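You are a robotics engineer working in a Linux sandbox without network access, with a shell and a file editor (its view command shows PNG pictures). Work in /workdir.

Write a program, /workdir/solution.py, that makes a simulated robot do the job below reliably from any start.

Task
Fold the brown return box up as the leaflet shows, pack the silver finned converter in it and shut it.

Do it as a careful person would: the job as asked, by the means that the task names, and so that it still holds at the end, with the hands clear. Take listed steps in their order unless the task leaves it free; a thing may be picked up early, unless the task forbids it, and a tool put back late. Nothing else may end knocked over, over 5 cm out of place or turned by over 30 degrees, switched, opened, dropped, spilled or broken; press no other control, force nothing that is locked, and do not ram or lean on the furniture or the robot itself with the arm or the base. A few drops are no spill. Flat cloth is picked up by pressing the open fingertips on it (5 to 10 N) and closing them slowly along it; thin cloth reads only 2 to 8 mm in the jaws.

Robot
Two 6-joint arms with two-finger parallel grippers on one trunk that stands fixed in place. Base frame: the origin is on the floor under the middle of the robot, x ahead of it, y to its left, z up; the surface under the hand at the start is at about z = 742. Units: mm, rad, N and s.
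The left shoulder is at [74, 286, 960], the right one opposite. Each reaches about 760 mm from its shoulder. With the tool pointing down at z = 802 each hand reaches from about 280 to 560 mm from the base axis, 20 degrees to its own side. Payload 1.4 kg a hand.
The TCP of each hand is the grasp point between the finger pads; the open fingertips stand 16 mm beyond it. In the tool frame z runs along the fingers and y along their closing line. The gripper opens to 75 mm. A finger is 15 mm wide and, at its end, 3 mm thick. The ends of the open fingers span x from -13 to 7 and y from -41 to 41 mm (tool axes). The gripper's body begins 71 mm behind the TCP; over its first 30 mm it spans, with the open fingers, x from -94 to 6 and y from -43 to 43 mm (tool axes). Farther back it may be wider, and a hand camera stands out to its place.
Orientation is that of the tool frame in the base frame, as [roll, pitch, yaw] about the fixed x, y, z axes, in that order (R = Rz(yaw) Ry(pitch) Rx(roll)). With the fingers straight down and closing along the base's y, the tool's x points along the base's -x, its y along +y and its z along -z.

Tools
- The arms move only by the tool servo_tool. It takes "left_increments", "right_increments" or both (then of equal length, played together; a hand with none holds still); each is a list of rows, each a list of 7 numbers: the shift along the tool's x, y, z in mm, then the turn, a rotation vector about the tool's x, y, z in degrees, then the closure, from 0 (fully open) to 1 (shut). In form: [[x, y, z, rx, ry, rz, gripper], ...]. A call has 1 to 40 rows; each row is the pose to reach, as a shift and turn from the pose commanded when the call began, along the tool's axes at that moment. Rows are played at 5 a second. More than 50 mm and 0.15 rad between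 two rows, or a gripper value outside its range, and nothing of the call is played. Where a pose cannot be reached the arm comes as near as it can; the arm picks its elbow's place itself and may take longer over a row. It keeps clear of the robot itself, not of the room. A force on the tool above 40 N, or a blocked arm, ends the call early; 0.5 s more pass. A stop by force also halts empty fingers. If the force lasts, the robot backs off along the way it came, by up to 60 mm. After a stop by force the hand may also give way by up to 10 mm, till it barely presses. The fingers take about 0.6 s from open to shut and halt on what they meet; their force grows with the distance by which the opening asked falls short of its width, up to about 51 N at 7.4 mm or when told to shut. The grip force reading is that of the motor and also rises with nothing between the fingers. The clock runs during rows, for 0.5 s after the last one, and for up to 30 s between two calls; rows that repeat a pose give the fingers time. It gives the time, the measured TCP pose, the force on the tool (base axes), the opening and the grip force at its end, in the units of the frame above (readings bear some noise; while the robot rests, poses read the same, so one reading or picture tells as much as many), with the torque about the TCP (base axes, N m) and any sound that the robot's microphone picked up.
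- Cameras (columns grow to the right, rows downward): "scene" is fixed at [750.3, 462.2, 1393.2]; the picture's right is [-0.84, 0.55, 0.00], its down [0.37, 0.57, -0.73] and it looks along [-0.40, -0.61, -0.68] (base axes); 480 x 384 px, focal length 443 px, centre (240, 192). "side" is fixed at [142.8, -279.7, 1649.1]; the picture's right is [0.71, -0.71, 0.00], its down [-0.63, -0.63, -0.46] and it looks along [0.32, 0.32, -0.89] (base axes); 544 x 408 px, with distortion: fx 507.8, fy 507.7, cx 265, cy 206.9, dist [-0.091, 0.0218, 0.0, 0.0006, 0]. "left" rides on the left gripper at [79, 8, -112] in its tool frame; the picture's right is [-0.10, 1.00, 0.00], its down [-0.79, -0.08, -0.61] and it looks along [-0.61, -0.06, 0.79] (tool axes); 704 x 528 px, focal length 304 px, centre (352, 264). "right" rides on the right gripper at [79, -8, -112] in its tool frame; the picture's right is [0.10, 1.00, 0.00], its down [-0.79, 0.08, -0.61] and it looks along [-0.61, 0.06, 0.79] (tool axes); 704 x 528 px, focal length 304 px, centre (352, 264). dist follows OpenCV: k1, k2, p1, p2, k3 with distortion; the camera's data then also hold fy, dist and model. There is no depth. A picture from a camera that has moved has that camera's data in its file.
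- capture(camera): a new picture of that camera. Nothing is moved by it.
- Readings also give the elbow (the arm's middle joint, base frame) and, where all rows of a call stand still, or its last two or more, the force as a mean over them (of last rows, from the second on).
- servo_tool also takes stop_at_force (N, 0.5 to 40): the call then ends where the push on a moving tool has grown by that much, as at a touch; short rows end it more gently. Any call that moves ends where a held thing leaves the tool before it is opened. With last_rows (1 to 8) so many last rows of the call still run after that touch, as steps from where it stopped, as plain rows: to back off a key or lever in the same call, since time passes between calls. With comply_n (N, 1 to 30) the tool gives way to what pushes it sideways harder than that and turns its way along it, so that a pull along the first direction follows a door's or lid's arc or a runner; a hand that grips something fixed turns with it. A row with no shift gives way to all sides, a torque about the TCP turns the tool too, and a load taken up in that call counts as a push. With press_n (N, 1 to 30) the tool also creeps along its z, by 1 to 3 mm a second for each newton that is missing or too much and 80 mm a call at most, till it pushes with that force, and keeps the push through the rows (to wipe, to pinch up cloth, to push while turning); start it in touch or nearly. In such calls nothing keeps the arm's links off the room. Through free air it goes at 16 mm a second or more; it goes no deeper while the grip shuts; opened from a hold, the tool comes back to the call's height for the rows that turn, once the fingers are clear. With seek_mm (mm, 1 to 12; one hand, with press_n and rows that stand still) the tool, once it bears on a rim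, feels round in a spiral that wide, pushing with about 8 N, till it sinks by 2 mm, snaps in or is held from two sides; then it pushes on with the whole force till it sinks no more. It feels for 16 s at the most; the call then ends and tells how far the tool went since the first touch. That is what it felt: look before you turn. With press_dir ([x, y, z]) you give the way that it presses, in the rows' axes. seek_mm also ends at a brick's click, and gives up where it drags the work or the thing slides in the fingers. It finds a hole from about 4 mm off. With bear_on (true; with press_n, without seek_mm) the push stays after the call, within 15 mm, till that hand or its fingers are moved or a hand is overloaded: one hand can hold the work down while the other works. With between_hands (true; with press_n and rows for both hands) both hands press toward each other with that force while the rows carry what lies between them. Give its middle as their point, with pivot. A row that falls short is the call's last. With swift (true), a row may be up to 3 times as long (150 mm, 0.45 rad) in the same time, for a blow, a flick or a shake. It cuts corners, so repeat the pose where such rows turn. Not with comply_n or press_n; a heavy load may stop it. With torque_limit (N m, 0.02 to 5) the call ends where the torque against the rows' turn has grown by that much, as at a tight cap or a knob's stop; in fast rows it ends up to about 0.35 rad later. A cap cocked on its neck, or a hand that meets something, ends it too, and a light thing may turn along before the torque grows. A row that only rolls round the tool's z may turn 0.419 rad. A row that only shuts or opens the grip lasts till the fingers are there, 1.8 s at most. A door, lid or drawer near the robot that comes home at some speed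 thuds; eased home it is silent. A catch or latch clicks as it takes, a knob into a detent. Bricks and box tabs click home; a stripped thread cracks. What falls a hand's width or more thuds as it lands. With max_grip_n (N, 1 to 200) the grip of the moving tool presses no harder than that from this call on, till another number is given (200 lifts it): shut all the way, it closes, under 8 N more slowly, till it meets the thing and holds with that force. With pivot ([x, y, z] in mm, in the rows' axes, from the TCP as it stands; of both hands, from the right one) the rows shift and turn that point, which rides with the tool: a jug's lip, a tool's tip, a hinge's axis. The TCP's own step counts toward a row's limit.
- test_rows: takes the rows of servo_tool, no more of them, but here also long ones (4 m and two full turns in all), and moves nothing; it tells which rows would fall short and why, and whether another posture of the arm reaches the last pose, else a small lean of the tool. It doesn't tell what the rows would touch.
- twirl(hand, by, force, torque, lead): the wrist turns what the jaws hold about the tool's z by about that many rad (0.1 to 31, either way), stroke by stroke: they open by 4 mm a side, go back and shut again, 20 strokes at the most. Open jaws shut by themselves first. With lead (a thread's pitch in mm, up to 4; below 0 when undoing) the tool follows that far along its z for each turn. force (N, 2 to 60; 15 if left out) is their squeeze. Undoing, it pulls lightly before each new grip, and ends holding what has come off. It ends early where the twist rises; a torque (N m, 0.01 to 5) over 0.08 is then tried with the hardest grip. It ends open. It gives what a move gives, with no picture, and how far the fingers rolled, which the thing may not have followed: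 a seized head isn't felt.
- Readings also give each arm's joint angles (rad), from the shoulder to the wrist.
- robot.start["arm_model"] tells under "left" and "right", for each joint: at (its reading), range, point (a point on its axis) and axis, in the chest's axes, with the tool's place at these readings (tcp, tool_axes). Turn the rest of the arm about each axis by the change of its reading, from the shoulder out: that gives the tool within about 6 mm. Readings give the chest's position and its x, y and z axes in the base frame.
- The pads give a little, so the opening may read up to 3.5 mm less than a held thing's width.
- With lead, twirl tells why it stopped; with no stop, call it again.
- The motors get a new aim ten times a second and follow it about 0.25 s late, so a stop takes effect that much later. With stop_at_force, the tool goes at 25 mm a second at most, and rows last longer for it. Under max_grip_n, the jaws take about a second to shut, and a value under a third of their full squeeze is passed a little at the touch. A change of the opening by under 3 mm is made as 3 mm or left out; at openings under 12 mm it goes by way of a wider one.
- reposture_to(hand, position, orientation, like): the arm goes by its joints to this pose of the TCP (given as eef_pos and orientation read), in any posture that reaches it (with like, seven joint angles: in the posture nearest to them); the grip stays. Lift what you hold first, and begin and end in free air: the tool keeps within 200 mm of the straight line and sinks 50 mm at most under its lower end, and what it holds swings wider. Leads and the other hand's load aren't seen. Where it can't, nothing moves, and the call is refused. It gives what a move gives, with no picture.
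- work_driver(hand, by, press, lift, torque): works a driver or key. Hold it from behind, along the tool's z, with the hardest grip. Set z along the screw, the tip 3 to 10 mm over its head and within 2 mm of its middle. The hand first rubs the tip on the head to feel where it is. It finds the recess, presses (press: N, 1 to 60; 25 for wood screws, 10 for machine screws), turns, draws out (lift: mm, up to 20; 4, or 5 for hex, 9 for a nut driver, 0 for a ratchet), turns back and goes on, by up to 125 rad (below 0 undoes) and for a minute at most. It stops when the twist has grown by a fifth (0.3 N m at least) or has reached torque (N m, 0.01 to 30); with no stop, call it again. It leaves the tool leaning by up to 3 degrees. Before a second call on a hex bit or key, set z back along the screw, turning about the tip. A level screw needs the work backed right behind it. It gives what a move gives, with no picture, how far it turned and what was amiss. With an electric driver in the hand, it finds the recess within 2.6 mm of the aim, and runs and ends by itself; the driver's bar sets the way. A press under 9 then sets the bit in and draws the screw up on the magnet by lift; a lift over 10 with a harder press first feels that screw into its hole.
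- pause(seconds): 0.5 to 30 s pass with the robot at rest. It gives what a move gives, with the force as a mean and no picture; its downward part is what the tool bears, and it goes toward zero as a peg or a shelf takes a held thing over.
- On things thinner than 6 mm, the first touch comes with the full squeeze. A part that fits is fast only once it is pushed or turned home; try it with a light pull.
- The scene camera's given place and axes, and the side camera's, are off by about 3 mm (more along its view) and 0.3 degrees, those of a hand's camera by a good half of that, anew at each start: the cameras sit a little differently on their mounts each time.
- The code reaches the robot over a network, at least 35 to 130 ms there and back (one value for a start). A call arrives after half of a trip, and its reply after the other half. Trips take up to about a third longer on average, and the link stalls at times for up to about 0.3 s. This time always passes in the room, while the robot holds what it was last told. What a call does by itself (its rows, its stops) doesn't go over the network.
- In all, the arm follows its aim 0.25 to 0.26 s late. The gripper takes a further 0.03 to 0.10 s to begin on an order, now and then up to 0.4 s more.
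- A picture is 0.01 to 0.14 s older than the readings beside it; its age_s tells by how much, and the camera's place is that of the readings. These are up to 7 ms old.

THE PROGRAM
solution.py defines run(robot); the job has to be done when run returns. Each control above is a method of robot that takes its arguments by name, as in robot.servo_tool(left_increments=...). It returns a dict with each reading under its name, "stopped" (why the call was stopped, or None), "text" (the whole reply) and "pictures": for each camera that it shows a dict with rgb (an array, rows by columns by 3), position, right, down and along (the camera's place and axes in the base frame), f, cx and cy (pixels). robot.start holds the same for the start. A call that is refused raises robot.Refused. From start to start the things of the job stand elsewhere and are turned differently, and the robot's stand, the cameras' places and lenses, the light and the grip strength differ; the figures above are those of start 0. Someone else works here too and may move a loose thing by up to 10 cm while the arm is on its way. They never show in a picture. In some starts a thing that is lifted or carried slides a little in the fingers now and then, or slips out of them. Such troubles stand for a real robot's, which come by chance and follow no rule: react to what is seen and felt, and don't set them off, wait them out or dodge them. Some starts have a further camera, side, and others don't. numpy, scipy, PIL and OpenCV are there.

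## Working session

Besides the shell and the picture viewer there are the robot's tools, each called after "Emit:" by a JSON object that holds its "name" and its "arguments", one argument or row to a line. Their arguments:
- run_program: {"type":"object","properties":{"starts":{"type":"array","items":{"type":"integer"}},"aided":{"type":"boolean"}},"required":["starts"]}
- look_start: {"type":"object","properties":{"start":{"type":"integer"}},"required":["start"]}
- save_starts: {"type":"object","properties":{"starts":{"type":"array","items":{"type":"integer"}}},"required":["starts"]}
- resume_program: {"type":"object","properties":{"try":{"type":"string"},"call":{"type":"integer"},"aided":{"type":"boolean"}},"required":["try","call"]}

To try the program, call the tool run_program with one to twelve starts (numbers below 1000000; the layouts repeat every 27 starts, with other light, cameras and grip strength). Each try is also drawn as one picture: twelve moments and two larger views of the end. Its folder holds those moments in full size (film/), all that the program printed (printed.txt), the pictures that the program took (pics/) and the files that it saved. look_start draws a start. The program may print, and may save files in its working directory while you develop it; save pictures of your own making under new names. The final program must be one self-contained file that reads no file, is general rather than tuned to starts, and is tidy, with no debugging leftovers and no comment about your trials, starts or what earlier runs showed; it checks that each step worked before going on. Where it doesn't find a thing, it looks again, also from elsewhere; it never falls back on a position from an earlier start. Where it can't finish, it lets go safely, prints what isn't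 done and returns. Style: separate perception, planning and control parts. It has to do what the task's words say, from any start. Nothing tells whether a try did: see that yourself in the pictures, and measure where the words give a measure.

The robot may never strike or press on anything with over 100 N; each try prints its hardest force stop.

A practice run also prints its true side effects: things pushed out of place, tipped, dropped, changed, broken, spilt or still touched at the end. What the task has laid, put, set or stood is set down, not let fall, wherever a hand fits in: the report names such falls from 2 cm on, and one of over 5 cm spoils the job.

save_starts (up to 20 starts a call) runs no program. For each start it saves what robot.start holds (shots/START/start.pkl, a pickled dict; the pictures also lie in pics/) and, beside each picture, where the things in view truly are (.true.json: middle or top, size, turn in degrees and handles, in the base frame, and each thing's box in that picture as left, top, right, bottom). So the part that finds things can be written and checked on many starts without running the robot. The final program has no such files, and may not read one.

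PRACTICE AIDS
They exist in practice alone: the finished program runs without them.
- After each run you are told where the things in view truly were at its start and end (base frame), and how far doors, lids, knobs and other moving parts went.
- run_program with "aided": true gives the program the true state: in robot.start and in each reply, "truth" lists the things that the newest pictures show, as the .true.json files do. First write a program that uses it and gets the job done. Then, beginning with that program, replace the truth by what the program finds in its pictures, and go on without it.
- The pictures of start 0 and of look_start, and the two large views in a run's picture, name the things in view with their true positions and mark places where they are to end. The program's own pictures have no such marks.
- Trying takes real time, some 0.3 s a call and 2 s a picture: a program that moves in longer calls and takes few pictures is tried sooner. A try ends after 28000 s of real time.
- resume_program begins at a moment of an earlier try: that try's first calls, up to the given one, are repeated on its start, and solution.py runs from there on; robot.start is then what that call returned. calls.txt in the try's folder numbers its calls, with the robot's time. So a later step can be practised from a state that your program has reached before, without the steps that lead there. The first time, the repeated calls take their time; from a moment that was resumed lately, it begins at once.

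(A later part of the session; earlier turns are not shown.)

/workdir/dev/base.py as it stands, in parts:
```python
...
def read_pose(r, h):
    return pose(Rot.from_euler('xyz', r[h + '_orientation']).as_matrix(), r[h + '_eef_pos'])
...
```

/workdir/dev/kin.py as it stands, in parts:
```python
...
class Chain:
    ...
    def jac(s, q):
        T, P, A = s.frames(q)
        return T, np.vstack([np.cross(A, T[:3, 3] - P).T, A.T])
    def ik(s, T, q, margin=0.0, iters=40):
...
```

```bash
cd /workdir; cat dev/track.py dev/arm.py dev/rig.py dev/cal.py dev/e3.py dev/all.py dev/mk.sh
```

```text
from scipy.ndimage import map_coordinates
def cam_pose(p):
    U, _, V = np.linalg.svd(np.array([p['right'], p['down'], p['along']]).T)
    return pose(U @ V, p['position'])
def twist(x):
    return pose(Rot.from_rotvec(x[3:]).as_matrix(), x[:3])
def project(p, C):
    xy = C[..., :2] / np.maximum(C[..., 2:], 1.0)
    if p.get('dist') is not None:
        k1, k2, p1, p2, k3 = p['dist']; x, y = xy[..., 0], xy[..., 1]; r2 = np.minimum(x * x + y * y, 1.5)
        g = 1 + r2 * (k1 + r2 * (k2 + r2 * k3))
        xy = np.stack([x * g + 2 * p1 * x * y + p2 * (r2 + 2 * x * x), y * g + p1 * (r2 + 2 * y * y) + 2 * p2 * x * y], -1)
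    return xy * [p['f'], p.get('fy', p['f'])] + [p['cx'] - 0.5, p['cy'] - 0.5]
SAMPLES = outline_samples()

def sample_points(angles, S=SAMPLES):
    F = np.array(list(panel_frames(angles).values()))[S[:, 0].astype(int)]
    P = np.einsum('nij,nj->ni', F[:, :3, :3], S[:, 1:4]) + F[:, :3, 3]
    return P, np.einsum('nij,nj->ni', F[:, :3, :3], S[:, 7:10])

def render(p, T, angles, k=3):
    """mask of the box in the picture; T: box to camera"""
    h, w = p['rgb'].shape[:2]; mask = np.zeros((h * k, w * k), np.uint8)
    def pix(P):
        C = apply(T, P)
        if C[:, 2].min() < 15:
            out = []
            for a, b in zip(C, np.roll(C, -1, 0)):
                if a[2] >= 15: out.append(a)
                if (a[2] >= 15) != (b[2] >= 15): out.append(a + (b - a) * (15 - a[2]) / (b[2] - a[2]))
            if len(out) < 3: return None
            C = np.array(out)
        return np.round(((project(p, C) + 0.5) * k - 0.5) * 8).astype(np.int32)
    for name, F in panel_frames(angles).items():
        poly = np.array(PANELS[name][3], float)
        lo, hi = (apply(F, np.c_[poly, np.full(len(poly), z)]) for z in (0, THICK))
        faces = [lo, hi] + [np.array([lo[i - 1], lo[i], hi[i], hi[i - 1]]) for i in range(len(poly))]
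        for f in faces:
            q = pix(f)
            if q is not None: cv2.fillPoly(mask, [q], 1, shift=3)
        if name == 'base':
            for slot in SLOTS:
                q = [pix(np.c_[slot, np.full(4, z)]) for z in (0, THICK)]
                if q[0] is None or q[1] is None: continue
                area, inter = cv2.intersectConvexConvex(q[0].astype('f4'), q[1].astype('f4'))
                if area > 0: cv2.fillPoly(mask, [inter.reshape(-1, 2).round().astype(np.int32)], 0, shift=3)
    return mask

def lookup(img, xy, order=1):
    return map_coordinates(img, [xy[..., 1], xy[..., 0]], order=order, mode='nearest')

class View:
    def __init__(s, p):
        s.p = p; rgb = cv2.GaussianBlur(p['rgb'].astype('f4'), (0, 0), 0.7) + 2
        sm = cv2.GaussianBlur(rgb, (0, 0), 1.0)
        gr, br = sm[..., 1] / sm[..., 0], sm[..., 2] / sm[..., 0]
        card = (gr > 0.72) & (gr < 0.88) & (br > 0.48) & (br < 0.72) & (sm[..., 0] > 50)
        s.kg, s.kb = (np.median(gr[card]), np.median(br[card])) if card.sum() > 200 else (0.82, 0.62)
        s.d = (rgb[..., 1] - s.kg * rgb[..., 0]) + (rgb[..., 2] - s.kb * rgb[..., 0])
        s.card = (np.abs(gr - s.kg) < 0.07) & (np.abs(br - s.kb) < 0.12)
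        s.mat = (gr > s.kg * 1.19) & (sm[..., 1] > sm[..., 2] * 1.02) & (sm[..., 1] > 55)
        s.lum = rgb.mean(-1)
    def edges(s, T, angles, reach):
        p = s.p; h, w = s.d.shape; k = 3
        mask = render(p, T, angles, k)
        P, tang = sample_points(angles); C = apply(T, P)
        xy = project(p, C); t = project(p, apply(T, P + tang)) - xy
        t /= np.linalg.norm(t, axis=1)[:, None] + 1e-9
        n = np.c_[t[:, 1], -t[:, 0]]
        inside = lambda q: lookup(mask, (q + 0.5) * k - 0.5, 0) > 0
        n[inside(xy + 0.8 * n)] *= -1
        ok = (C[:, 2] > 20) & (xy > 6).all(1) & (xy < [w - 7, h - 7]).all(1)
        for a in (0.8, 2, 4): ok &= ~inside(xy + a * n)
        for a in (0.8, 2.5): ok &= inside(xy - a * n)
        idx = np.flatnonzero(ok); xy, n, t = xy[idx], n[idx], t[idx]
        st = np.arange(-reach - 8, reach + 8.1, 0.5)
        line = xy[:, None] + st[None, :, None] * n[:, None]
        D = sum(lookup(s.d, line + a * t[:, None]) for a in (-1.2, 0, 1.2)) / 3
        card, mat = lookup(s.card.astype('f4'), line), lookup(s.mat.astype('f4'), line)
        m = len(st); c = np.arange(16, m - 16)
        grad = D[:, c + 3] - D[:, c - 3]
        good = (np.maximum(card[:, c - 7], card[:, c - 15]) > 0.5) & (np.maximum(mat[:, c + 5], mat[:, c + 8]) > 0.5)
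        score = grad * good * np.exp(-0.5 * (st[c] / (reach + 1e-3)) ** 2)
        j = score.argmax(1); r = np.arange(len(idx)); keep = score[r, j] > 8
        j = c[j]
        near = j[:, None] + np.arange(-4, 5); g = np.maximum(D[r[:, None], near + 1] - D[r[:, None], near - 1], 0) ** 2 + 1e-6
        off = (g * st[near]).sum(1) / g.sum(1) + 0.15
        return idx[keep], (xy + off[:, None] * n)[keep], n[keep], len(idx)

def gauss_newton(fun, x, sigma, scale, x0=None, iters=4, eps=1e-3):
    x = np.array(x, float); x0 = np.zeros_like(x) if x0 is None else x0
    for _ in range(iters):
        r = fun(x); J = np.array([(fun(x + eps * sigma[i] * np.eye(len(x))[i]) - r) / eps for i in range(len(x))]).T
        w = 1 / (1 + (r / scale) ** 2) / scale ** 2
        H = J.T @ (J * w[:, None]) + np.eye(len(x))
        x = x - sigma * np.linalg.solve(H, J.T @ (w * r) + (x - x0) / sigma)
    return x, fun(x), H / np.outer(sigma, sigma)

def fit_view(v, T0, angles={}, reaches=(40, 25, 12, 6, 3, 3)):
    """T0: box to camera."""
    x = np.zeros(6); P, _ = sample_points(angles)
    for reach in reaches:
        idx, xy, n, total = v.edges(twist(x) @ T0, angles, reach)
        f = lambda x: ((project(v.p, apply(twist(x) @ T0, P[idx])) - xy) * n).sum(1)
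        x, r, H = gauss_newton(f, x, np.array([12, 12, 12, .06, .06, .06]), max(reach / 4, 0.7))
    return twist(x) @ T0, dict(idx=idx, xy=xy, n=n, r=r, total=total, H=H)

def overlay(v, T, angles={}, fit=None, k=2):
    im = cv2.resize(v.p['rgb'][..., ::-1], None, fx=k, fy=k, interpolation=cv2.INTER_CUBIC)
    for name, F in panel_frames(angles).items():
        for poly in [PANELS[name][3]] + (SLOTS if name == 'base' else []):
            C = apply(T @ F, np.c_[poly, np.full(len(poly), THICK)])
            if C[:, 2].min() > 10: cv2.polylines(im, [(((project(v.p, C) + .5) * k - .5) * 8).round().astype(np.int32)], True, (255, 80, 0), 1, cv2.LINE_AA, 3)
    if fit:
        for q in fit['xy']: cv2.circle(im, tuple(((q + .5) * k - .5).round().astype(int)), 1, (0, 0, 255), -1)
    return im
TABLE = 740.0
TIP = pose(np.eye(3), [0, 0, 16.0])
inv = np.linalg.inv
def mount(h):
    s = 1 if h == 'left' else -1
    U, _, V = np.linalg.svd(np.array([[-0.0978 * s, -0.7869, -0.6093], [0.9952, -0.0773 * s, -0.0596 * s], [0, -0.6123, 0.7906]]))
    return pose(U @ V, [79.05, 7.6 * s, -112.15])
def shift(p): return pose(np.eye(3), p)
def pose_gap(A, B):
    """small motion that takes B to A, in base axes"""
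    return np.r_[A[:3, 3] - B[:3, 3], rotvec(A[:3, :3] @ B[:3, :3].T)]
DEG = np.pi / 180
class ArmModel:
    SIGMA = np.r_[[3 * DEG] * 6, [8, 8, 4], [0.7 * DEG] * 3, [1.5, 1.5, 3], [0.3 * DEG] * 3, [0.4 * DEG] * 6, [1.0] * 2]
    MID = np.array([.7, .7, 1.4, .8, 1.5, 0])
    def __init__(s, start, h):
        s.h = h; s.chain = Chain(start, h); s.x = np.zeros(len(s.SIGMA)); s.mount = mount(h)
        s.tip_in_camera = inv(s.mount) @ TIP
    def camera(s, q, x=None):
        x = s.x if x is None else x
        T, P, _ = s.chain.frames(q + x[:6] + x[18:24] * (q - s.MID))
        T[:3, 3] += x[24] * (P[2] - P[1]) / 264 + x[25] * (P[3] - P[2]) / 252
        B = shift([400, 0, TABLE])
        return B @ twist(x[6:12]) @ inv(B) @ T @ s.mount @ twist(x[12:18])
    def tip(s, q): return s.camera(q) @ s.tip_in_camera
    def solve(s, T, q, margin=0.01):
        """joint readings at which the fingertips truly are at T"""
        q = np.array(q, float); W = np.array([1, 1, 1, 200, 200, 200.]); c = s.chain
        for _ in range(40):
            M = s.tip(q); e = pose_gap(T, M) * W
            if np.linalg.norm(e) < 0.03: break
            _, P, A = c.frames(q + s.x[:6])
            J = np.vstack([np.cross(A, M[:3, 3] - P).T, A.T]) * W[:, None]
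            d = np.linalg.solve(J.T @ J + 25 * np.eye(6), J.T @ e)
            q = np.clip(q + d / max(1, np.abs(d).max() / 0.4), c.lo + margin, c.hi - margin)
        return q, np.linalg.norm(e)
    def joints_of_picture(s, p, q):
        return s.chain.ik(cam_pose(p) @ inv(s.mount), q, -0.1)[0]

def box_pose(b): return pose(rz(np.degrees(b[2])), [b[0], b[1], TABLE])

def calibrate(models, views, box, box_sigma=(30, 30, 0.2)):
    """views: (hand, q, T box->camera, H)"""
    n = len(ArmModel.SIGMA); at = {'left': 0, 'right': n}
    sigma = np.r_[ArmModel.SIGMA, ArmModel.SIGMA, box_sigma]
    x0 = np.r_[np.zeros(2 * n), box]; x = np.r_[models['left'].x, models['right'].x, box]
    floor = np.diag(np.r_[[0.35] * 3, [0.06 * DEG] * 3] ** 2)
    whiten = [np.linalg.cholesky(inv(2 * inv(H) + floor)).T for _, _, _, H in views]
    def gap(x, v):
        h, q, T, _ = v
        E = inv(models[h].camera(q, x[at[h]:at[h] + n])) @ box_pose(x[-3:]) @ inv(T)
        return np.r_[E[:3, 3], rotvec(E[:3, :3])]
    for it in range(5):
        A = np.eye(len(x)); g = (x - x0) / sigma; chi = []
        for v, W in zip(views, whiten):
            r = W @ gap(x, v); cols = np.r_[at[v[0]]:at[v[0]] + n, 2 * n:2 * n + 3]
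            J = np.array([(W @ gap(x + 1e-3 * sigma[i] * np.eye(len(x))[i], v) - r) / 1e-3 for i in cols]).T
            w = 1 / (1 + r @ r / 25) if it > 1 else 1.0
            A[np.ix_(cols, cols)] += w * J.T @ J; g[cols] += w * J.T @ r; chi.append(np.linalg.norm(r))
        x = x - sigma * np.linalg.solve(A, g)
    for h in at: models[h].x = x[at[h]:at[h] + n]
    return x[-3:], np.array(chi)

def fingertip_pixel(p, guess):
    """Where the end of an open finger shows against a plain light background, or None."""
    x0, y0 = np.round(guess).astype(int) - [20, 12]
    patch = p['rgb'][y0:y0 + 26, x0:x0 + 40].astype('f4').mean(-1)
    patch = cv2.resize(patch, None, fx=4, fy=4, interpolation=cv2.INTER_CUBIC)
    dark, light = np.percentile(patch[72:], 8), np.median(patch[:40])
    if light < 1.6 * dark or patch[:16].min() < 0.7 * light: return None
    n, label, stats, _ = cv2.connectedComponentsWithStats((patch < (dark + light) / 2).astype(np.uint8))
    if n < 2: return None
    blob = label == 1 + stats[1:, 4].argmax(); width = blob.sum(1)
    top = np.argmax(width >= 10)
    if not 8 < top < 76 or not 22 < width[top + 16] < 52: return None
    col = np.nonzero(blob[top + 4:top + 20])[1].mean()
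    return np.array([x0 + (col + 0.5) / 4 - 0.5, y0 + top / 4 - 0.5])

def tips_from_pictures(model, pictures, opening=74.8):
    """The fingertips' pose in the camera frame, from where the open fingers show."""
    ends = np.array([[6, -1, 16], [6, 1, 16]]) * [1, opening / 2 + 1.6, 1]
    C = apply(inv(model.mount), ends); bias = np.array([[-0.8, 0.7], [1.3, 0.7]]); p = pictures[0]
    seen = [[q for q in (fingertip_pixel(k, project(p, c)) for k in pictures) if q is not None] for c in C]
    if not all(seen): return None
    pix = np.array([np.median(q, 0) for q in seen]) - bias
    t, r, _ = gauss_newton(lambda t: (project(p, C + t) - pix).ravel(), np.zeros(3), np.array([2., 2., 4.]), 0.5)
    return shift(t) @ inv(model.mount) @ TIP
HANDS = ('left', 'right')
class Rig:
    def __init__(s, robot):
        s.robot = robot; s.last = robot.start
        s.model = {h: ArmModel(robot.start, h) for h in HANDS} if 'arm_model' in robot.start else None
        s.log = []
        if s.model:
            s.qc = {h: s.joints(h) for h in HANDS}
            s.cmd = {h: read_pose(robot.start, h) for h in HANDS}
            s.grip = {h: 0.0 for h in HANDS}
    def joints(s, h):
        return s.model[h].chain.ik(read_pose(s.last, h), np.array(s.last[h + '_joint angles'])[Chain.JOINTS], -0.1)[0]
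    def tip(s, h): return s.model[h].tip(s.joints(h))
    def aim(s, h): return s.model[h].tip(s.qc[h])
    def force(s, h): return np.array(s.last[h + '_force'])
    def play(s, paths, grips=None, **kw):
        n = max(len(p) for p in paths.values()); Q, G = {}, {}
        for h, path in paths.items():
            q = s.qc[h]; Q[h] = []
            for k, T in enumerate(path):
                q, e = s.model[h].solve(T, q)
                if e > 0.5: raise RuntimeError('unreachable %s row %d of %d err %.1f q %s p %s' % (h, k, n, e, q, T[:3, 3]))
                Q[h].append(q)
            Q[h] += [q] * (n - len(path))
            g = (grips or {}).get(h, s.grip[h])
            G[h] = [g] * n if np.isscalar(g) else list(g) + [g[-1]] * (n - len(g))
        for i in range(0, n, 40):
            args = {}
            for h in paths:
                rows = []
                for q, g in zip(Q[h][i:i + 40], G[h][i:i + 40]):
                    T = s.model[h].chain.fk(q); D = inv(s.cmd[h]) @ T
                    rows.append([*map(float, D[:3, 3]), *map(float, np.degrees(rotvec(D[:3, :3]))), float(g)])
                args[h + '_increments'] = rows; s.cmd[h], s.qc[h], s.grip[h] = T, q, g
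            s.last = s.robot.servo_tool(**args, **kw); s.note()
            if s.last['stopped']:
                print('STOPPED', s.last['stopped'])
                for h in paths: s.cmd[h] = read_pose(s.last, h); s.qc[h] = s.joints(h)
                break
        return s.last
    def note(s):
        s.log.append(dict(kind='move', cmd=dict(s.cmd), r={k: v for k, v in s.last.items() if k != 'pictures'}))
        for l in s.last['text'].split('\n'):
            if not l.startswith(('time_s', 'left_', 'right_', 'chest', 'left joints', 'right joints')): print('  NOTE', l)
    def go(s, step=30., turn=0.12, grips=None, hold=0, **targets):
        paths = {}
        for h, Ts in targets.items():
            A = s.aim(h); paths[h] = []
            for T in (Ts if isinstance(Ts, list) else [Ts]):
                paths[h] += interp(A, T, step, turn); A = T
            paths[h] += [A] * hold
        return s.play(paths, grips)
    def pause(s, t): s.last = s.robot.pause(seconds=t); s.note()
    def snap(s, cam):
        r = s.robot.capture(camera=cam); s.seen = r
        s.log.append(dict(kind='pic', cam=cam, cmd=dict(s.cmd), r=r, last={k: v for k, v in s.last.items() if k != 'pictures'}))
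        return r['pictures'][cam]
    def save(s): pickle.dump(dict(start=s.robot.start, log=s.log, model={h: (m.x, m.tip_in_camera) for h, m in s.model.items()}), open('log.pkl', 'wb'))
    def show(s, h, tag, B):
        P, A = (inv(B) @ s.tip(h))[:3, 3], (inv(B) @ s.aim(h))[:3, 3]
        t = truth_of(s.last) if 'truth' in s.last else {}
        ang = ' '.join('%s=%.0f' % (''.join(w[0] for w in k.split()), v['now']) for k, v in t.items() if abs(v.get('now', 0)) > 0.6)
        bx = t.get('box', {})
        print('%s %s t%.1f tip %s lag %s F %s | %s | %s %s %s' % (tag, h[0], s.last['time_s'], P.round(1), (P - A).round(1), (B[:3, :3].T @ s.force(h)).round(1), ang, bx.get('centre'), bx.get('yaw'), bx.get('tilt')))
CAL = {}
CAL[0] = dict(box=[394.06895128391506, -33.42204704904211, -0.0545591735280421],left=([-0.010058437841455109, 0.01227595773110386, 0.008166070690761015, 0.051934978058709204, -0.008458310764705714, 0.036487731495458545, 15.488536749862392, -1.2731664024612783, 0.8189796489918149, 0.00015231318167376588, -0.022218428175239946, -0.009455319467097495, -0.36026803177032657, 0.3188812354865313, 0.0746046903539174, -0.001938337059919095, 9.780944381284522e-06, 0.000247315540865177, -0.006198283703577682, 0.0005597035237941731, -0.005482931330729933, -0.00771949267033332, -0.006422721392019324, -0.001347307374127323, 0.07323335176943002, -0.6079533460512425],[[-0.0977048681105314, 0.9952154283282959, -9.982399412435008e-05, 0.14714012399542298], [-0.7868657401821462, -0.07731163489932845, -0.6122623767934762, -15.672118399450422], [-0.6093406811260076, -0.05974246669262242, 0.7906546477434847, 149.9448166982024], [0.0, 0.0, 0.0, 1.0]]),right=([0.0005216643913562491, 0.0030470298574824064, 0.020084336942684383, -0.028076067019571934, 0.00767948455637191, -0.002540286757400374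, 2.481092005345863, 1.0538774477674984, 2.0879839441474517, -0.002097660616294399, -0.018177031945922472, 0.0010517842430225013, -0.5631692225998889, 1.7246218726742841, 1.677475565394018, 0.0004472428091267448, -0.0005015853454189242, 0.000532513987228923, -0.007535331947349743, -0.0043680667313363, -0.009329092193814016, -0.010293210144530227, -0.007010923975305662, -0.000876406752986288, 0.9148063003785374, -1.5396808151416863],[[0.0977048681105314, 0.9952154283282959, 9.982399412435008e-05, -0.14714012399542298], [-0.7868657401821462, 0.07731163489932845, -0.6122623767934762, -15.672118399450422], [-0.6093406811260076, 0.05974246669262242, 0.7906546477434847, 149.9448166982024], [0.0, 0.0, 0.0, 1.0]]))
CAL[1] = dict(box=[385.8196173762219, 92.3787388409125, 0.2195942159488589],left=([-0.012242351660151224, 0.009072931939825871, 0.00034298712592578933, -0.043087328078743554, -0.03317178938975674, 0.007073698762509904, -5.866608315108445, 1.2794864604759582, 2.054354820016234, -0.003783222705763398, -0.014651015700586384, 0.003674506607608959, -1.6075802697865753, 0.11684087440523981, 1.0903299241839772, -0.00012722122236125076, -0.0013730474013699734, 0.0019045367846909252, -0.009633252313815153, -0.0031194764915839102, -0.0055527439436821565, -0.005946586638747793, -0.01101761872051119, -1.897674378185018e-05, 0.5487311950179804, -1.3558722963572158],[[-0.0977048681105314, 0.9952154283282959, -9.982399412435008e-05, 0.14714012399542298], [-0.7868657401821462, -0.07731163489932845, -0.6122623767934762, -15.672118399450422], [-0.6093406811260076, -0.05974246669262242, 0.7906546477434847, 149.9448166982024], [0.0, 0.0, 0.0, 1.0]]),right=([-0.015188961209041734, -0.0002469897283140031, 0.010898429885168781, -0.011777710231139845, -0.059865016072024255, 0.019582009416923254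, 2.7753510299678905, -3.6745417231914153, 0.49226761956469856, -0.003547011574795176, -0.01181689753988482, 0.0040485510079247425, -0.3714157620044047, -0.012560767955569433, 2.531185666397954, -0.003829815135926144, 0.0013824172079820835, 0.001991064697699995, -0.010179422275154329, -0.0009755707961494403, -0.004782888142499678, -0.0051066569374539844, -0.007787179826513779, -0.000939503891603545, -0.4351286927676576, -1.0538657040348869],[[0.0977048681105314, 0.9952154283282959, 9.982399412435008e-05, -0.13678091579982565], [-0.7868657401821462, 0.07731163489932845, -0.6122623767934762, -15.321890555886336], [-0.6093406811260076, 0.05974246669262242, 0.7906546477434847, 146.63178496675638], [0.0, 0.0, 0.0, 1.0]]))
CAL[15] = dict(box=[405.11454922249516, 108.64836629885356, -0.11929136425603114],left=([-0.019869822047070478, 0.015585213440012667, 0.0025039861077182967, 0.038578530997683734, -0.030960377338119165, 0.005816577798688954, 12.717814470621246, -1.4103130663217955, 1.7182521534251005, -0.0007100143537430703, -0.019345988134654286, -0.006863969874774342, 1.2289822842018923, -0.04777192235167029, 0.06981381581933795, -0.0024437947211249037, 0.0034461065266646863, 0.00025925102469941016, -0.00953995340247785, -0.003311989200158594, -0.00492799848804431, -0.006573086002460311, -0.011934506743152587, -0.00010124460945653184, 0.3197073305957516, -1.066103022930386],[[-0.0977048681105314, 0.9952154283282959, -9.982399412435008e-05, 0.14714012399542298], [-0.7868657401821462, -0.07731163489932845, -0.6122623767934762, -15.672118399450422], [-0.6093406811260076, -0.05974246669262242, 0.7906546477434847, 149.9448166982024], [0.0, 0.0, 0.0, 1.0]]),right=([0.003964671163728829, 0.011450127111189893, -0.0009968228746146555, -0.02799604482500011, 0.0016179248950531854, 0.0248255995956483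, -2.1288362778090986, -1.4043317141285503, 2.9939979566803956, -0.002692174584552504, -0.013229034718745388, -2.1282629851123965e-05, -0.26368941648025235, 1.5493418387962619, 2.458246925096086, 0.0019744297064462715, -0.0014587154755899003, -0.00043005653275122427, -0.01087893652248868, -0.0024849783962252983, -0.004442651648241849, -0.004745421393519903, -0.008888870999821679, -0.0008605737063072183, -0.6199166505659384, -1.0215978777763588],[[0.0977048681105314, 0.9952154283282959, 9.982399412435008e-05, -0.14714012399542298], [-0.7868657401821462, 0.07731163489932845, -0.6122623767934762, -15.672118399450422], [-0.6093406811260076, 0.05974246669262242, 0.7906546477434847, 149.9448166982024], [0.0, 0.0, 0.0, 1.0]]))
def run(robot):
    g = Rig(robot); c = CAL[1]; B = box_pose(c['box'])
    for h in HANDS: g.model[h].x, g.model[h].tip_in_camera = map(np.array, c[h])
    at = lambda u, v, z, az, tilt, roll: B @ pose(tool(az, tilt, roll), [u, v, z])
    R = lambda z: at(0, -10, z, 50, 30, -30)
    L = lambda v, z, tilt=15: at(0, v, z, -90, tilt, 90)
    g.go(left=at(10, 30, 50, -30, 0, 30), right=at(0, -200, 150, 50, 10, -30), hold=3)
    T = tips_from_pictures(g.model['left'], [g.snap('left')]); print(T[:3, 3] - g.model['left'].tip_in_camera[:3, 3], T.tolist()); g.model['left'].tip_in_camera = T
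    g.go(left=L(150, 90), grips=dict(left=1, right=1)); g.go(right=R(90))
    g.go(left=L(130, 15), right=R(12), hold=3)
    g.go(right=R(-20), left=L(130, -5), step=5, hold=2); g.show('right', '', B); g.show('left', '', B)
    for v in (124, 120, 116, 112):
        g.go(left=L(v, -3), hold=1); g.show('left', 'v%d' % v, B)
    g.snap('left')
    for a in (0, 4, 8, 15, 22, 30, 40, 50, 60):
        r = np.radians(a); g.go(left=L(81.5 + 38 * np.cos(r) - 7.5, 38 * np.sin(r)), step=2, hold=1); g.show('left', 'a%d' % a, B)
    g.snap('left')
    g.go(left=L(135, 25), step=5, hold=3); g.show('left', 'off', B); g.snap('left')
    g.save()
for _f in ['kin','base','model','track','arm']: exec(open(f'/workdir/dev/{_f}.py').read())
import json
def trueT(s):
    x,y,a=json.load(open('/workdir/dev/trueposes.json'))[s%27]; return pose(rz(np.degrees(a)),[x,y,740])
inv=np.linalg.inv
#!/bin/bash
cd /workdir; cat dev/kin.py dev/base.py dev/model.py dev/track.py dev/arm.py dev/rig.py $(for f in "$@"; do echo dev/$f.py; done) > solution.py
```

View /workdir/start0/pics/000_scene.png

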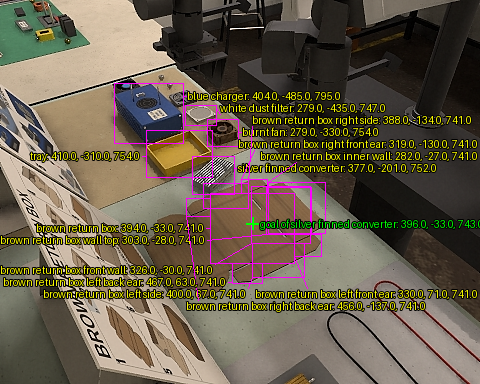

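View /workdir/start0/pics/000_side.png

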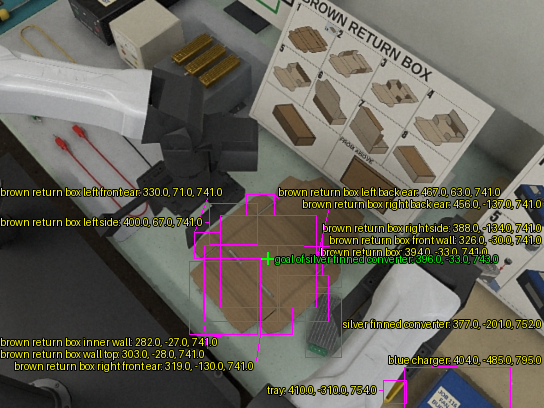

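```bash
cd /workdir; ls runs/007_start1 runs/007_start1/pics v; cat runs/007_start1/printed.txt; python3 -c "
import json
d=json.load(open('shots/1/pics/000_scene.true.json')) if False else None
import glob
print(glob.glob('shots/1/**',recursive=True))
"
```

```text
runs/007_start1:
calls.txt
film
film.png
log.pkl
pics
printed.txt
solution.py

runs/007_start1/pics:
000_left.json
000_left.png
000_right.json
000_right.png
000_scene.json
000_scene.png
000_side.json
000_side.png
002_left.json
002_left.png
013_left.json
013_left.png
025_left.json
025_left.png
028_left.json
028_left.png

v:
a.png
b.png
scene0.png
scene1.png
scene2.png
[ 1.62  1.44 -1.99] [[-0.0977048681105314, 0.9952154283282959, -9.982399412435008e-05, 1.7625061325283276], [-0.7868657401821462, -0.07731163489932845, -0.6122623767934762, -14.235958144816518], [-0.6093406811260076, -0.05974246669262242, 0.7906546477434847, 147.95443356967377], [0.0, 0.0, 0.0, 1.0]]
 r t10.1 tip [10.5 -4.2 14.7] lag [10.5  5.8 34.7] F [-6.9 -4.4 12.8] |  | [394.0, 101.0, 741.0] -77.0 0
 l t10.1 tip [  1.8 130.8  -0.1] lag [1.8 0.8 4.9] F [-0.1  0.3  2.9] |  | [394.0, 101.0, 741.0] -77.0 0
v124 l t11.1 tip [ -0.1 126.7  -0. ] lag [-0.1  2.7  3. ] F [-2.3  0.4  1.4] |  | [394.0, 101.0, 741.0] -77.0 0
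v120 l t12.1 tip [ -0.  124.8  -0.2] lag [-0.   4.8  2.8] F [-0.9  2.8  2.4] |  | [394.0, 101.0, 741.0] -77.0 0
v116 l t13.0 tip [ -0.  124.6  -0.3] lag [-0.   8.6  2.7] F [-1.4  4.1  3.8] |  | [394.0, 101.0, 741.0] -77.0 0
v112 l t14.0 tip [  0.3 124.4  -0.1] lag [ 0.3 12.4  2.9] F [-0.8  5.1  5.6] |  | [394.0, 101.0, 741.0] -77.0 0
a0 l t15.2 tip [  0.2 124.4  -0.1] lag [ 0.2 12.4 -0.1] F [0.7 3.7 3.2] |  | [394.0, 101.0, 741.0] -77.0 0
a4 l t16.3 tip [  0.2 124.4   0. ] lag [ 0.3 12.5 -2.6] F [0.5 3.9 0.1] |  | [394.0, 101.0, 741.0] -77.0 0
a8 l t17.5 tip [  0.3 124.4   0.1] lag [ 0.3 12.8 -5.2] F [ 1.8  3.2 -1.3] |  | [394.0, 101.0, 741.0] -77.0 0
a15 l t18.9 tip [ -6.5 118.3   4.9] lag [-6.5  7.6 -4.9] F [-1.   1.8 -1.5] | ls=1 | [394.0, 101.0, 741.0] -77.0 0
a22 l t20.2 tip [ -1.  112.4  10.5] lag [-1.   3.2 -3.8] F [-0.1  0.8 -1.3] | ls=1 | [394.0, 101.0, 741.0] -77.0 0
a30 l t21.6 tip [ -0.  110.2  15.6] lag [-0.   3.3 -3.4] F [-0.  -0.1 -1.6] | ls=1 | [394.0, 101.0, 741.0] -77.0 0
a40 l t23.1 tip [ -0.5 105.8  20. ] lag [-0.5  2.7 -4.4] F [-0.3 -0.1 -1.4] | ls=1 | [394.0, 101.0, 741.0] -77.0 0
a50 l t24.7 tip [ -1.1 101.6  25. ] lag [-1.1  3.2 -4.1] F [ 0.6  0.8 -2. ] | ls=1 | [394.0, 101.0, 741.0] -77.0 0
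a60 l t26.2 tip [-0.4 96.1 30.7] lag [-0.4  3.1 -2.2] F [-0.8  0.1 -0.8] | ls=1 | [394.0, 101.0, 741.0] -77.0 0
off l t29.3 tip [ -0.8 134.5  23.8] lag [-0.8 -0.5 -1.2] F [ 1.2 -0.5 -0.2] | ls=1 | [394.0, 101.0, 741.0] -77.0 0
['shots/1/', 'shots/1/start.pkl', 'shots/1/pics', 'shots/1/pics/000_scene.png', 'shots/1/pics/000_left.json', 'shots/1/pics/000_left.png', 'shots/1/pics/000_side.true.json', 'shots/1/pics/000_scene.json', 'shots/1/pics/000_scene.true.json', 'shots/1/pics/000_right.true.json', 'shots/1/pics/000_right.png', 'shots/1/pics/000_left.true.json', 'shots/1/pics/000_side.json', 'shots/1/pics/000_right.json', 'shots/1/pics/000_side.png']
```

View /workdir/runs/007_start1/film.png

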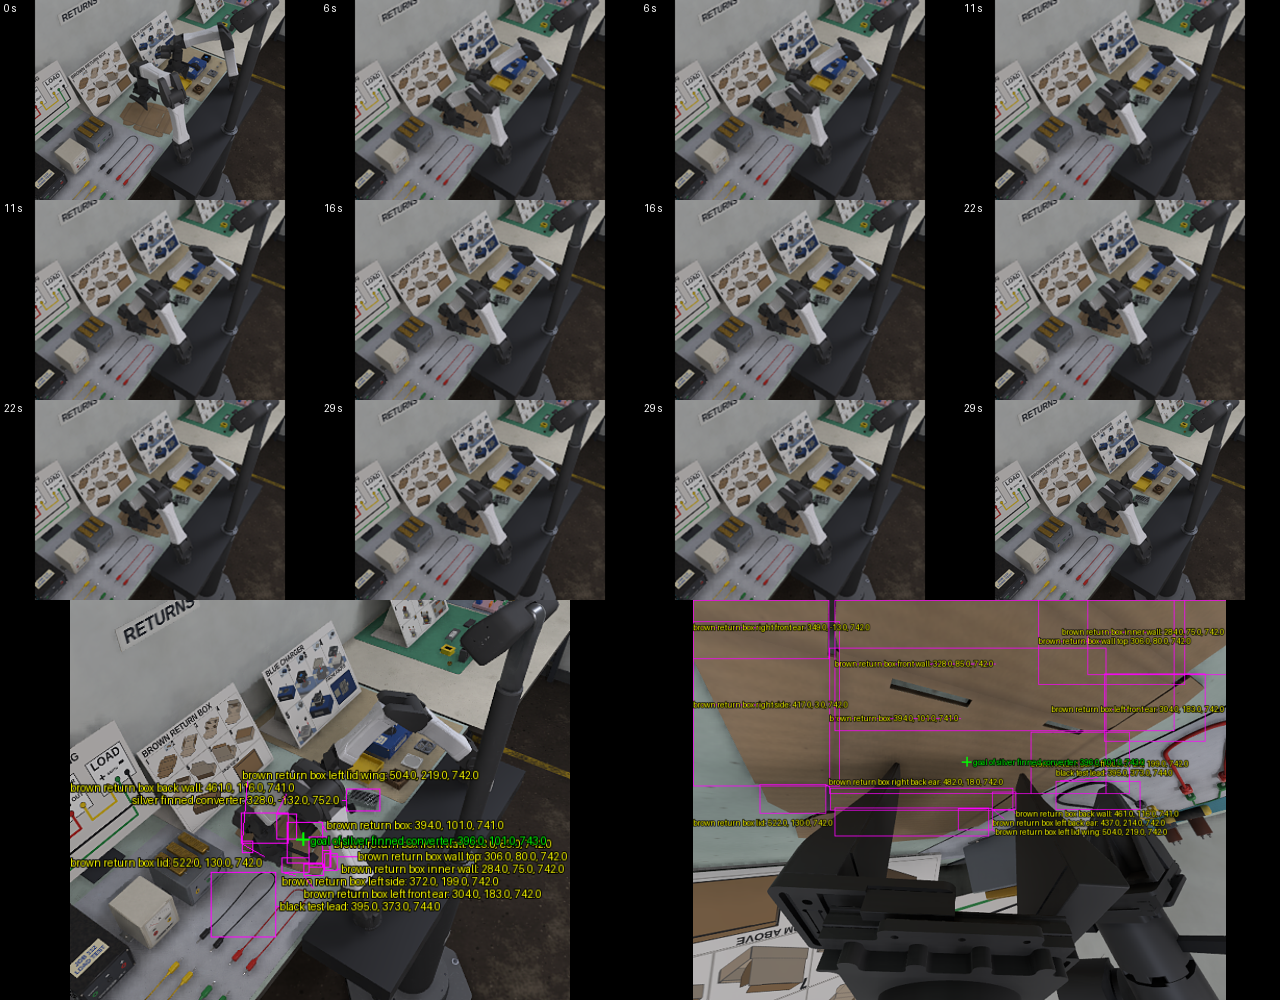

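View /workdir/runs/007_start1/pics/013_left.png

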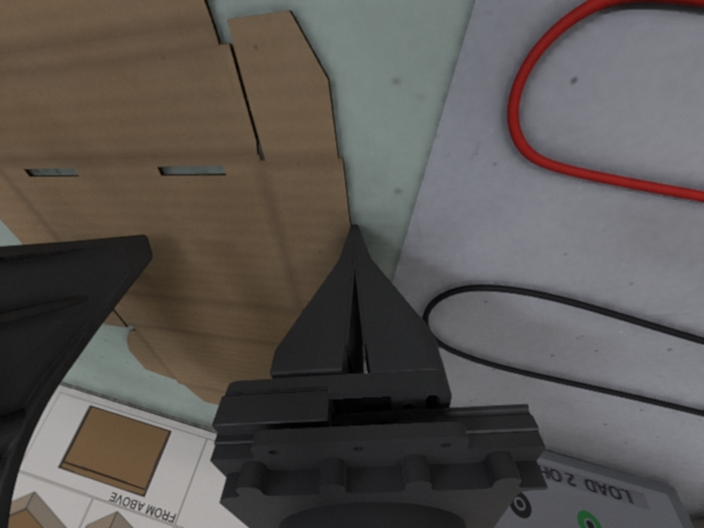

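```bash
cd /workdir; cat shots/1/pics/000_scene.true.json | python3 -c "
import json,sys
d=json.load(sys.stdin)
for t in (d if isinstance(d,list) else d.get('things',d)): print(t)
"; python3 -c "
import json
for i,p in enumerate(json.load(open('dev/trueposes.json'))): print(i, round(p[0]),round(p[1]),round(p[2]*57.3))
"
```

```text
{'name': 'brown return box', 'centre': [386.0, 92.0, 741.0], 'size': [163.0, 98.0, 3.0], 'yaw': -77.0, 'tilt': 0, 'foot_top_z': [740.0, 743.0], 'box': [204, 206, 252, 252]}
{'name': 'silver finned converter', 'centre': [328.0, -132.0, 752.0], 'size': [102.0, 50.0, 24.0], 'yaw': 17.0, 'tilt': 0, 'foot_top_z': [740.0, 764.0], 'box': [286, 186, 297, 202]}
{'name': 'brown return box inside', 'top': [387.0, 93.0, 743.0], 'size': [136.0, 61.0], 'yaw': -77.0}
{'name': 'brown return box left side', 'centre': [364.0, 191.0, 741.0], 'moves': 'turns', 'axis': [0.98, 0.22, 0.0], 'pivot': [368.0, 172.0, 741.0], 'now': 0.0, 'shut_open': [90.0, 0.0], 'box': [199, 243, 232, 261]}
{'name': 'brown return box left front ear', 'centre': [296.0, 175.0, 741.0], 'handles': [[281.0, 164.0, 741.0]], 'moves': 'turns', 'axis': [-0.22, 0.98, 0.0], 'pivot': [319.0, 181.0, 741.0], 'now': -0.0, 'shut_open': [90.0, 0.0], 'box': [228, 252, 246, 264]}
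{'name': 'brown return box right front ear', 'centre': [340.0, -21.0, 741.0], 'handles': [[322.0, -20.0, 741.0]], 'moves': 'turns', 'axis': [-0.22, 0.98, 0.0], 'pivot': [363.0, -16.0, 741.0], 'now': -0.0, 'shut_open': [90.0, 0.0]}
{'name': 'brown return box left back ear', 'centre': [430.0, 205.0, 741.0], 'handles': [[447.0, 201.0, 741.0]], 'moves': 'turns', 'axis': [0.22, -0.98, 0.0], 'pivot': [408.0, 201.0, 741.0], 'now': 0.0, 'shut_open': [90.0, 0.0], 'box': [188, 239, 204, 251]}
{'name': 'brown return box front wall', 'centre': [319.0, 77.0, 741.0], 'moves': 'turns', 'axis': [-0.22, 0.98, 0.0], 'pivot': [338.0, 82.0, 741.0], 'now': -0.0, 'shut_open': [90.0, 0.0], 'box': [233, 214, 260, 256]}
{'name': 'brown return box wall top', 'centre': [297.0, 73.0, 741.0], 'moves': 'turns', 'axis': [-0.22, 0.98, 0.0], 'pivot': [301.0, 73.0, 741.0], 'now': -0.0, 'shut_open': [90.0, 0.0], 'box': [245, 225, 260, 256]}
{'name': 'brown return box back wall', 'centre': [452.0, 107.0, 741.0], 'moves': 'turns', 'axis': [0.22, -0.98, 0.0], 'pivot': [434.0, 103.0, 741.0], 'now': 0.0, 'shut_open': [90.0, 0.0], 'box': [192, 204, 224, 242]}
{'name': 'brown return box inner wall', 'centre': [276.0, 68.0, 741.0], 'handles': [[266.0, 66.0, 741.0]], 'moves': 'turns', 'axis': [-0.22, 0.98, 0.0], 'pivot': [294.0, 72.0, 741.0], 'now': 0.0, 'shut_open': [90.0, 0.0], 'box': [247, 228, 264, 259]}
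{'name': 'brown return box right side', 'centre': [408.0, -6.0, 741.0], 'moves': 'turns', 'axis': [-0.98, -0.22, 0.0], 'pivot': [404.0, 13.0, 741.0], 'now': 0.0, 'shut_open': [90.0, 0.0], 'box': [225, 198, 254, 214]}
{'name': 'brown return box left lid wing', 'centre': [497.0, 209.0, 741.0], 'handles': [[503.0, 220.0, 741.0]], 'moves': 'turns', 'axis': [0.98, 0.22, 0.0], 'pivot': [497.0, 196.0, 741.0], 'now': 0.0, 'shut_open': [90.0, 0.0], 'box': [169, 230, 191, 241]}
{'name': 'brown return box lid', 'centre': [514.0, 121.0, 741.0], 'moves': 'turns', 'axis': [0.22, -0.98, 0.0], 'pivot': [471.0, 111.0, 741.0], 'now': 0.0, 'shut_open': [90.0, 0.0], 'box': [168, 196, 210, 238]}
{'name': 'burnt fan', 'centre': [279.0, -280.0, 754.0], 'size': [69.0, 60.0, 25.0], 'yaw': -96.0, 'tilt': 0, 'foot_top_z': [742.0, 767.0], 'box': [302, 161, 326, 183]}
{'name': 'tray', 'centre': [410.0, -260.0, 754.0], 'size': [104.0, 120.0, 24.0], 'yaw': -90.0, 'tilt': 0, 'foot_top_z': [742.0, 766.0], 'box': [261, 145, 302, 175]}
0 394 -33 -3
1 386 92 13
2 390 116 14
3 421 76 -10
4 384 168 23
5 381 97 10
6 496 118 -31
7 313 53 7
8 362 137 10
9 384 87 -2
10 323 94 -9
11 426 80 -2
12 310 163 26
13 301 135 -14
14 395 137 28
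15 405 109 -7
16 394 75 25
17 380 137 29
18 364 99 -19
19 327 123 6
20 334 124 -38
21 267 137 -3
22 327 199 -4
23 329 137 3
24 335 163 30
25 390 11 -12
26 396 202 -31
27 394 -33 -3
28 386 92 13
29 390 116 14
30 421 76 -10
31 384 168 23
32 381 97 10
33 496 118 -31
34 313 53 6
35 362 137 10
36 384 87 -2
37 323 94 -9
38 426 81 -2
39 310 163 26
```

```bash
cd /workdir; cat > /tmp/k.py <<'E'
exec(open('dev/all.py').read())
rows={h:[] for h in ('left','right')}
for f in ['runs/006_start1','runs/007_start1','runs/005_start0','runs/005_start1']:
    L=pickle.load(open(f+'/log.pkl','rb')); st=L['start']
    ch={h:Chain(st,h) for h in rows}
    for e in L['log']:
        if e['kind']!='move': continue
        r=e['r']
        for h in rows:
            q=ch[h].ik(read_pose(r,h),np.array(r[h+'_joint angles'])[Chain.JOINTS],-0.1)[0]
            qc=ch[h].ik(e['cmd'][h],q,-0.1)[0]
            T,J=ch[h].jac(q); J=J.copy(); J[:3]/=1000
            tau=J.T@np.r_[r[h+'_force'],r[h+'_ft_torque']]
            rows[h].append(np.r_[q-qc,tau,int(f[5:8])])
for h in rows:
    A=np.array(rows[h]); 
    for sel,name in ((A[:,12]>5,'contact'),(A[:,12]<6,'free')):
        B=A[sel]
        print(h,name,len(B))
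        for j in range(6):
            k,c=np.polyfit(B[:,j],B[:,6+j],1); res=B[:,6+j]-k*B[:,j]-c
            print('  j',j,'K %.1f c %.2f res %.3f'%(k,c,res.std()),'lag deg range',np.degrees([B[:,j].min(),B[:,j].max()]), 'tau',B[:,6+j].min().round(2),B[:,6+j].max().round(2))
print(L['log'][-1]['r']['text'] if L['log'][-1]['kind']=='move' else '')
print(st['arm_model']['left'])
E
python3 /tmp/k.py
```

```text
left contact 45
  j 0 K 56.3 c 0.10 res 0.230 lag deg range [-1.09  0.52] tau -1.26 0.27
  j 1 K 42.6 c -0.04 res 0.307 lag deg range [-0.9   0.73] tau -1.17 0.78
  j 2 K -0.4 c 0.07 res 0.513 lag deg range [-0.52  0.48] tau -1.68 1.15
  j 3 K 31.4 c -0.13 res 0.278 lag deg range [-0.55  1.81] tau -1.13 0.87
  j 4 K 13.8 c 0.03 res 0.114 lag deg range [-0.33  2.18] tau -0.19 0.61
  j 5 K 12.1 c 0.03 res 0.039 lag deg range [-0.99  0.4 ] tau -0.2 0.12
left free 114
  j 0 K 29.2 c 0.00 res 0.291 lag deg range [-0.53  0.36] tau -1.26 0.7
  j 1 K -21.8 c 0.06 res 0.319 lag deg range [-1.67  0.71] tau -0.82 1.8
  j 2 K 34.8 c -0.06 res 0.728 lag deg range [-0.66  3.16] tau -2.21 3.29
  j 3 K -22.5 c -0.03 res 0.574 lag deg range [-2.31  0.71] tau -1.43 2.8
  j 4 K 1.4 c -0.00 res 0.114 lag deg range [-0.71  0.55] tau -0.36 0.51
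  j 5 K 2.0 c 0.01 res 0.085 lag deg range [-0.54  0.82] tau -0.26 0.41
right contact 45
  j 0 K 39.3 c -0.03 res 0.282 lag deg range [-0.27  0.06] tau -0.58 0.53
  j 1 K 68.2 c 0.21 res 0.372 lag deg range [-4.04 -0.22] tau -4.99 0.56
  j 2 K 58.5 c 0.20 res 0.504 lag deg range [-0.76  0.89] tau -1.87 2.04
  j 3 K 24.1 c -0.04 res 0.353 lag deg range [-0.03  1.96] tau -1.31 1.56
  j 4 K -23.5 c 0.07 res 0.098 lag deg range [-0.06  0.37] tau -0.25 0.2
  j 5 K -5.6 c 0.01 res 0.033 lag deg range [-0.23  0.34] tau -0.08 0.08
right free 114
  j 0 K 14.8 c -0.04 res 0.302 lag deg range [-0.42  0.42] tau -1.57 0.66
  j 1 K -18.4 c 0.02 res 0.366 lag deg range [-1.04  0.96] tau -1.36 1.25
  j 2 K 26.9 c -0.02 res 0.921 lag deg range [-1.32  1.38] tau -2.59 2.78
  j 3 K -27.9 c -0.06 res 0.683 lag deg range [-0.79  1.15] tau -2.08 2.29
  j 4 K 0.2 c 0.00 res 0.140 lag deg range [-0.58  0.46] tau -0.28 0.65
  j 5 K -1.7 c 0.03 res 0.099 lag deg range [-0.61  0.8 ] tau -0.26 0.4
time_s: 167.6
left_eef_pos: [300.0, 400.3, 957.5]
left_orientation: [-3.14, 0.0, 3.14]
left_force: [0.8, 0.6, -0.7]
left_ft_torque: [-0.03, -0.03, 0.02]
left_opening: 0.0
left_gripper_force: 41.1
left_joint angles: [-0.342, 0.115, 0.0, 1.792, 1.234, 1.569, -0.344]
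left_elbow: [107.0, 317.1, 1222.1]
right_eef_pos: [297.6, -398.8, 981.6]
right_orientation: [-3.138, 0.002, -3.136]
right_force: [-3.1, 1.7, -1.8]
right_ft_torque: [-0.04, -0.06, 0.02]
right_opening: 0.0
right_gripper_force: 39.3
right_joint angles: [-0.335, 0.096, 0.0, 1.717, 1.325, 1.573, -0.34]
right_elbow: [102.9, -314.9, 1223.1]
right joints allow a turn about the tool's z of: [2.443, -1.745]
chest position: [0.1, 0.1, 960.1]
chest axes: [[1.0, 0.0, 0.0], [0.0, 1.0, 0.0], [0.0, 0.0, 1.0]]
{'at': [0.38275, 0.38502, 0.0, 1.47882, 1.28125, 1.56696, 0.38153], 'range': [[-2.58309, 3.01942], [-1.53589, 2.05949], [0.0, 0.0], [0.03491, 3.05433], [-1.53589, 1.53589], [0.03491, 3.10669], [-2.05949, 2.05949]], 'point': [[60.0, 300.0, -40.9], [78.5, 292.5, 0.0], [78.5, 292.5, 0.0], [170.5, 255.5, 244.7], [404.2, 161.4, 231.3], [440.6, 146.8, 157.2], [403.8, 161.4, 122.0]], 'axis': [[0.0, 0.0, -1.0], [0.3735, 0.9276, 0.0], [0.0, 0.0, 0.0], [0.3735, 0.9276, 0.0], [0.3735, 0.9276, 0.0], [0.9276, -0.3735, -0.0035], [0.0047, 0.0023, 1.0]], 'slides': [False, False, False, False, False, False, False], 'tcp': [359.2, 161.2, -8.8], 'tool_axes': [[-1.0, 0.0012, 0.0047], [0.0011, 1.0, -0.0023], [-0.0047, -0.0023, -1.0]]}
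```

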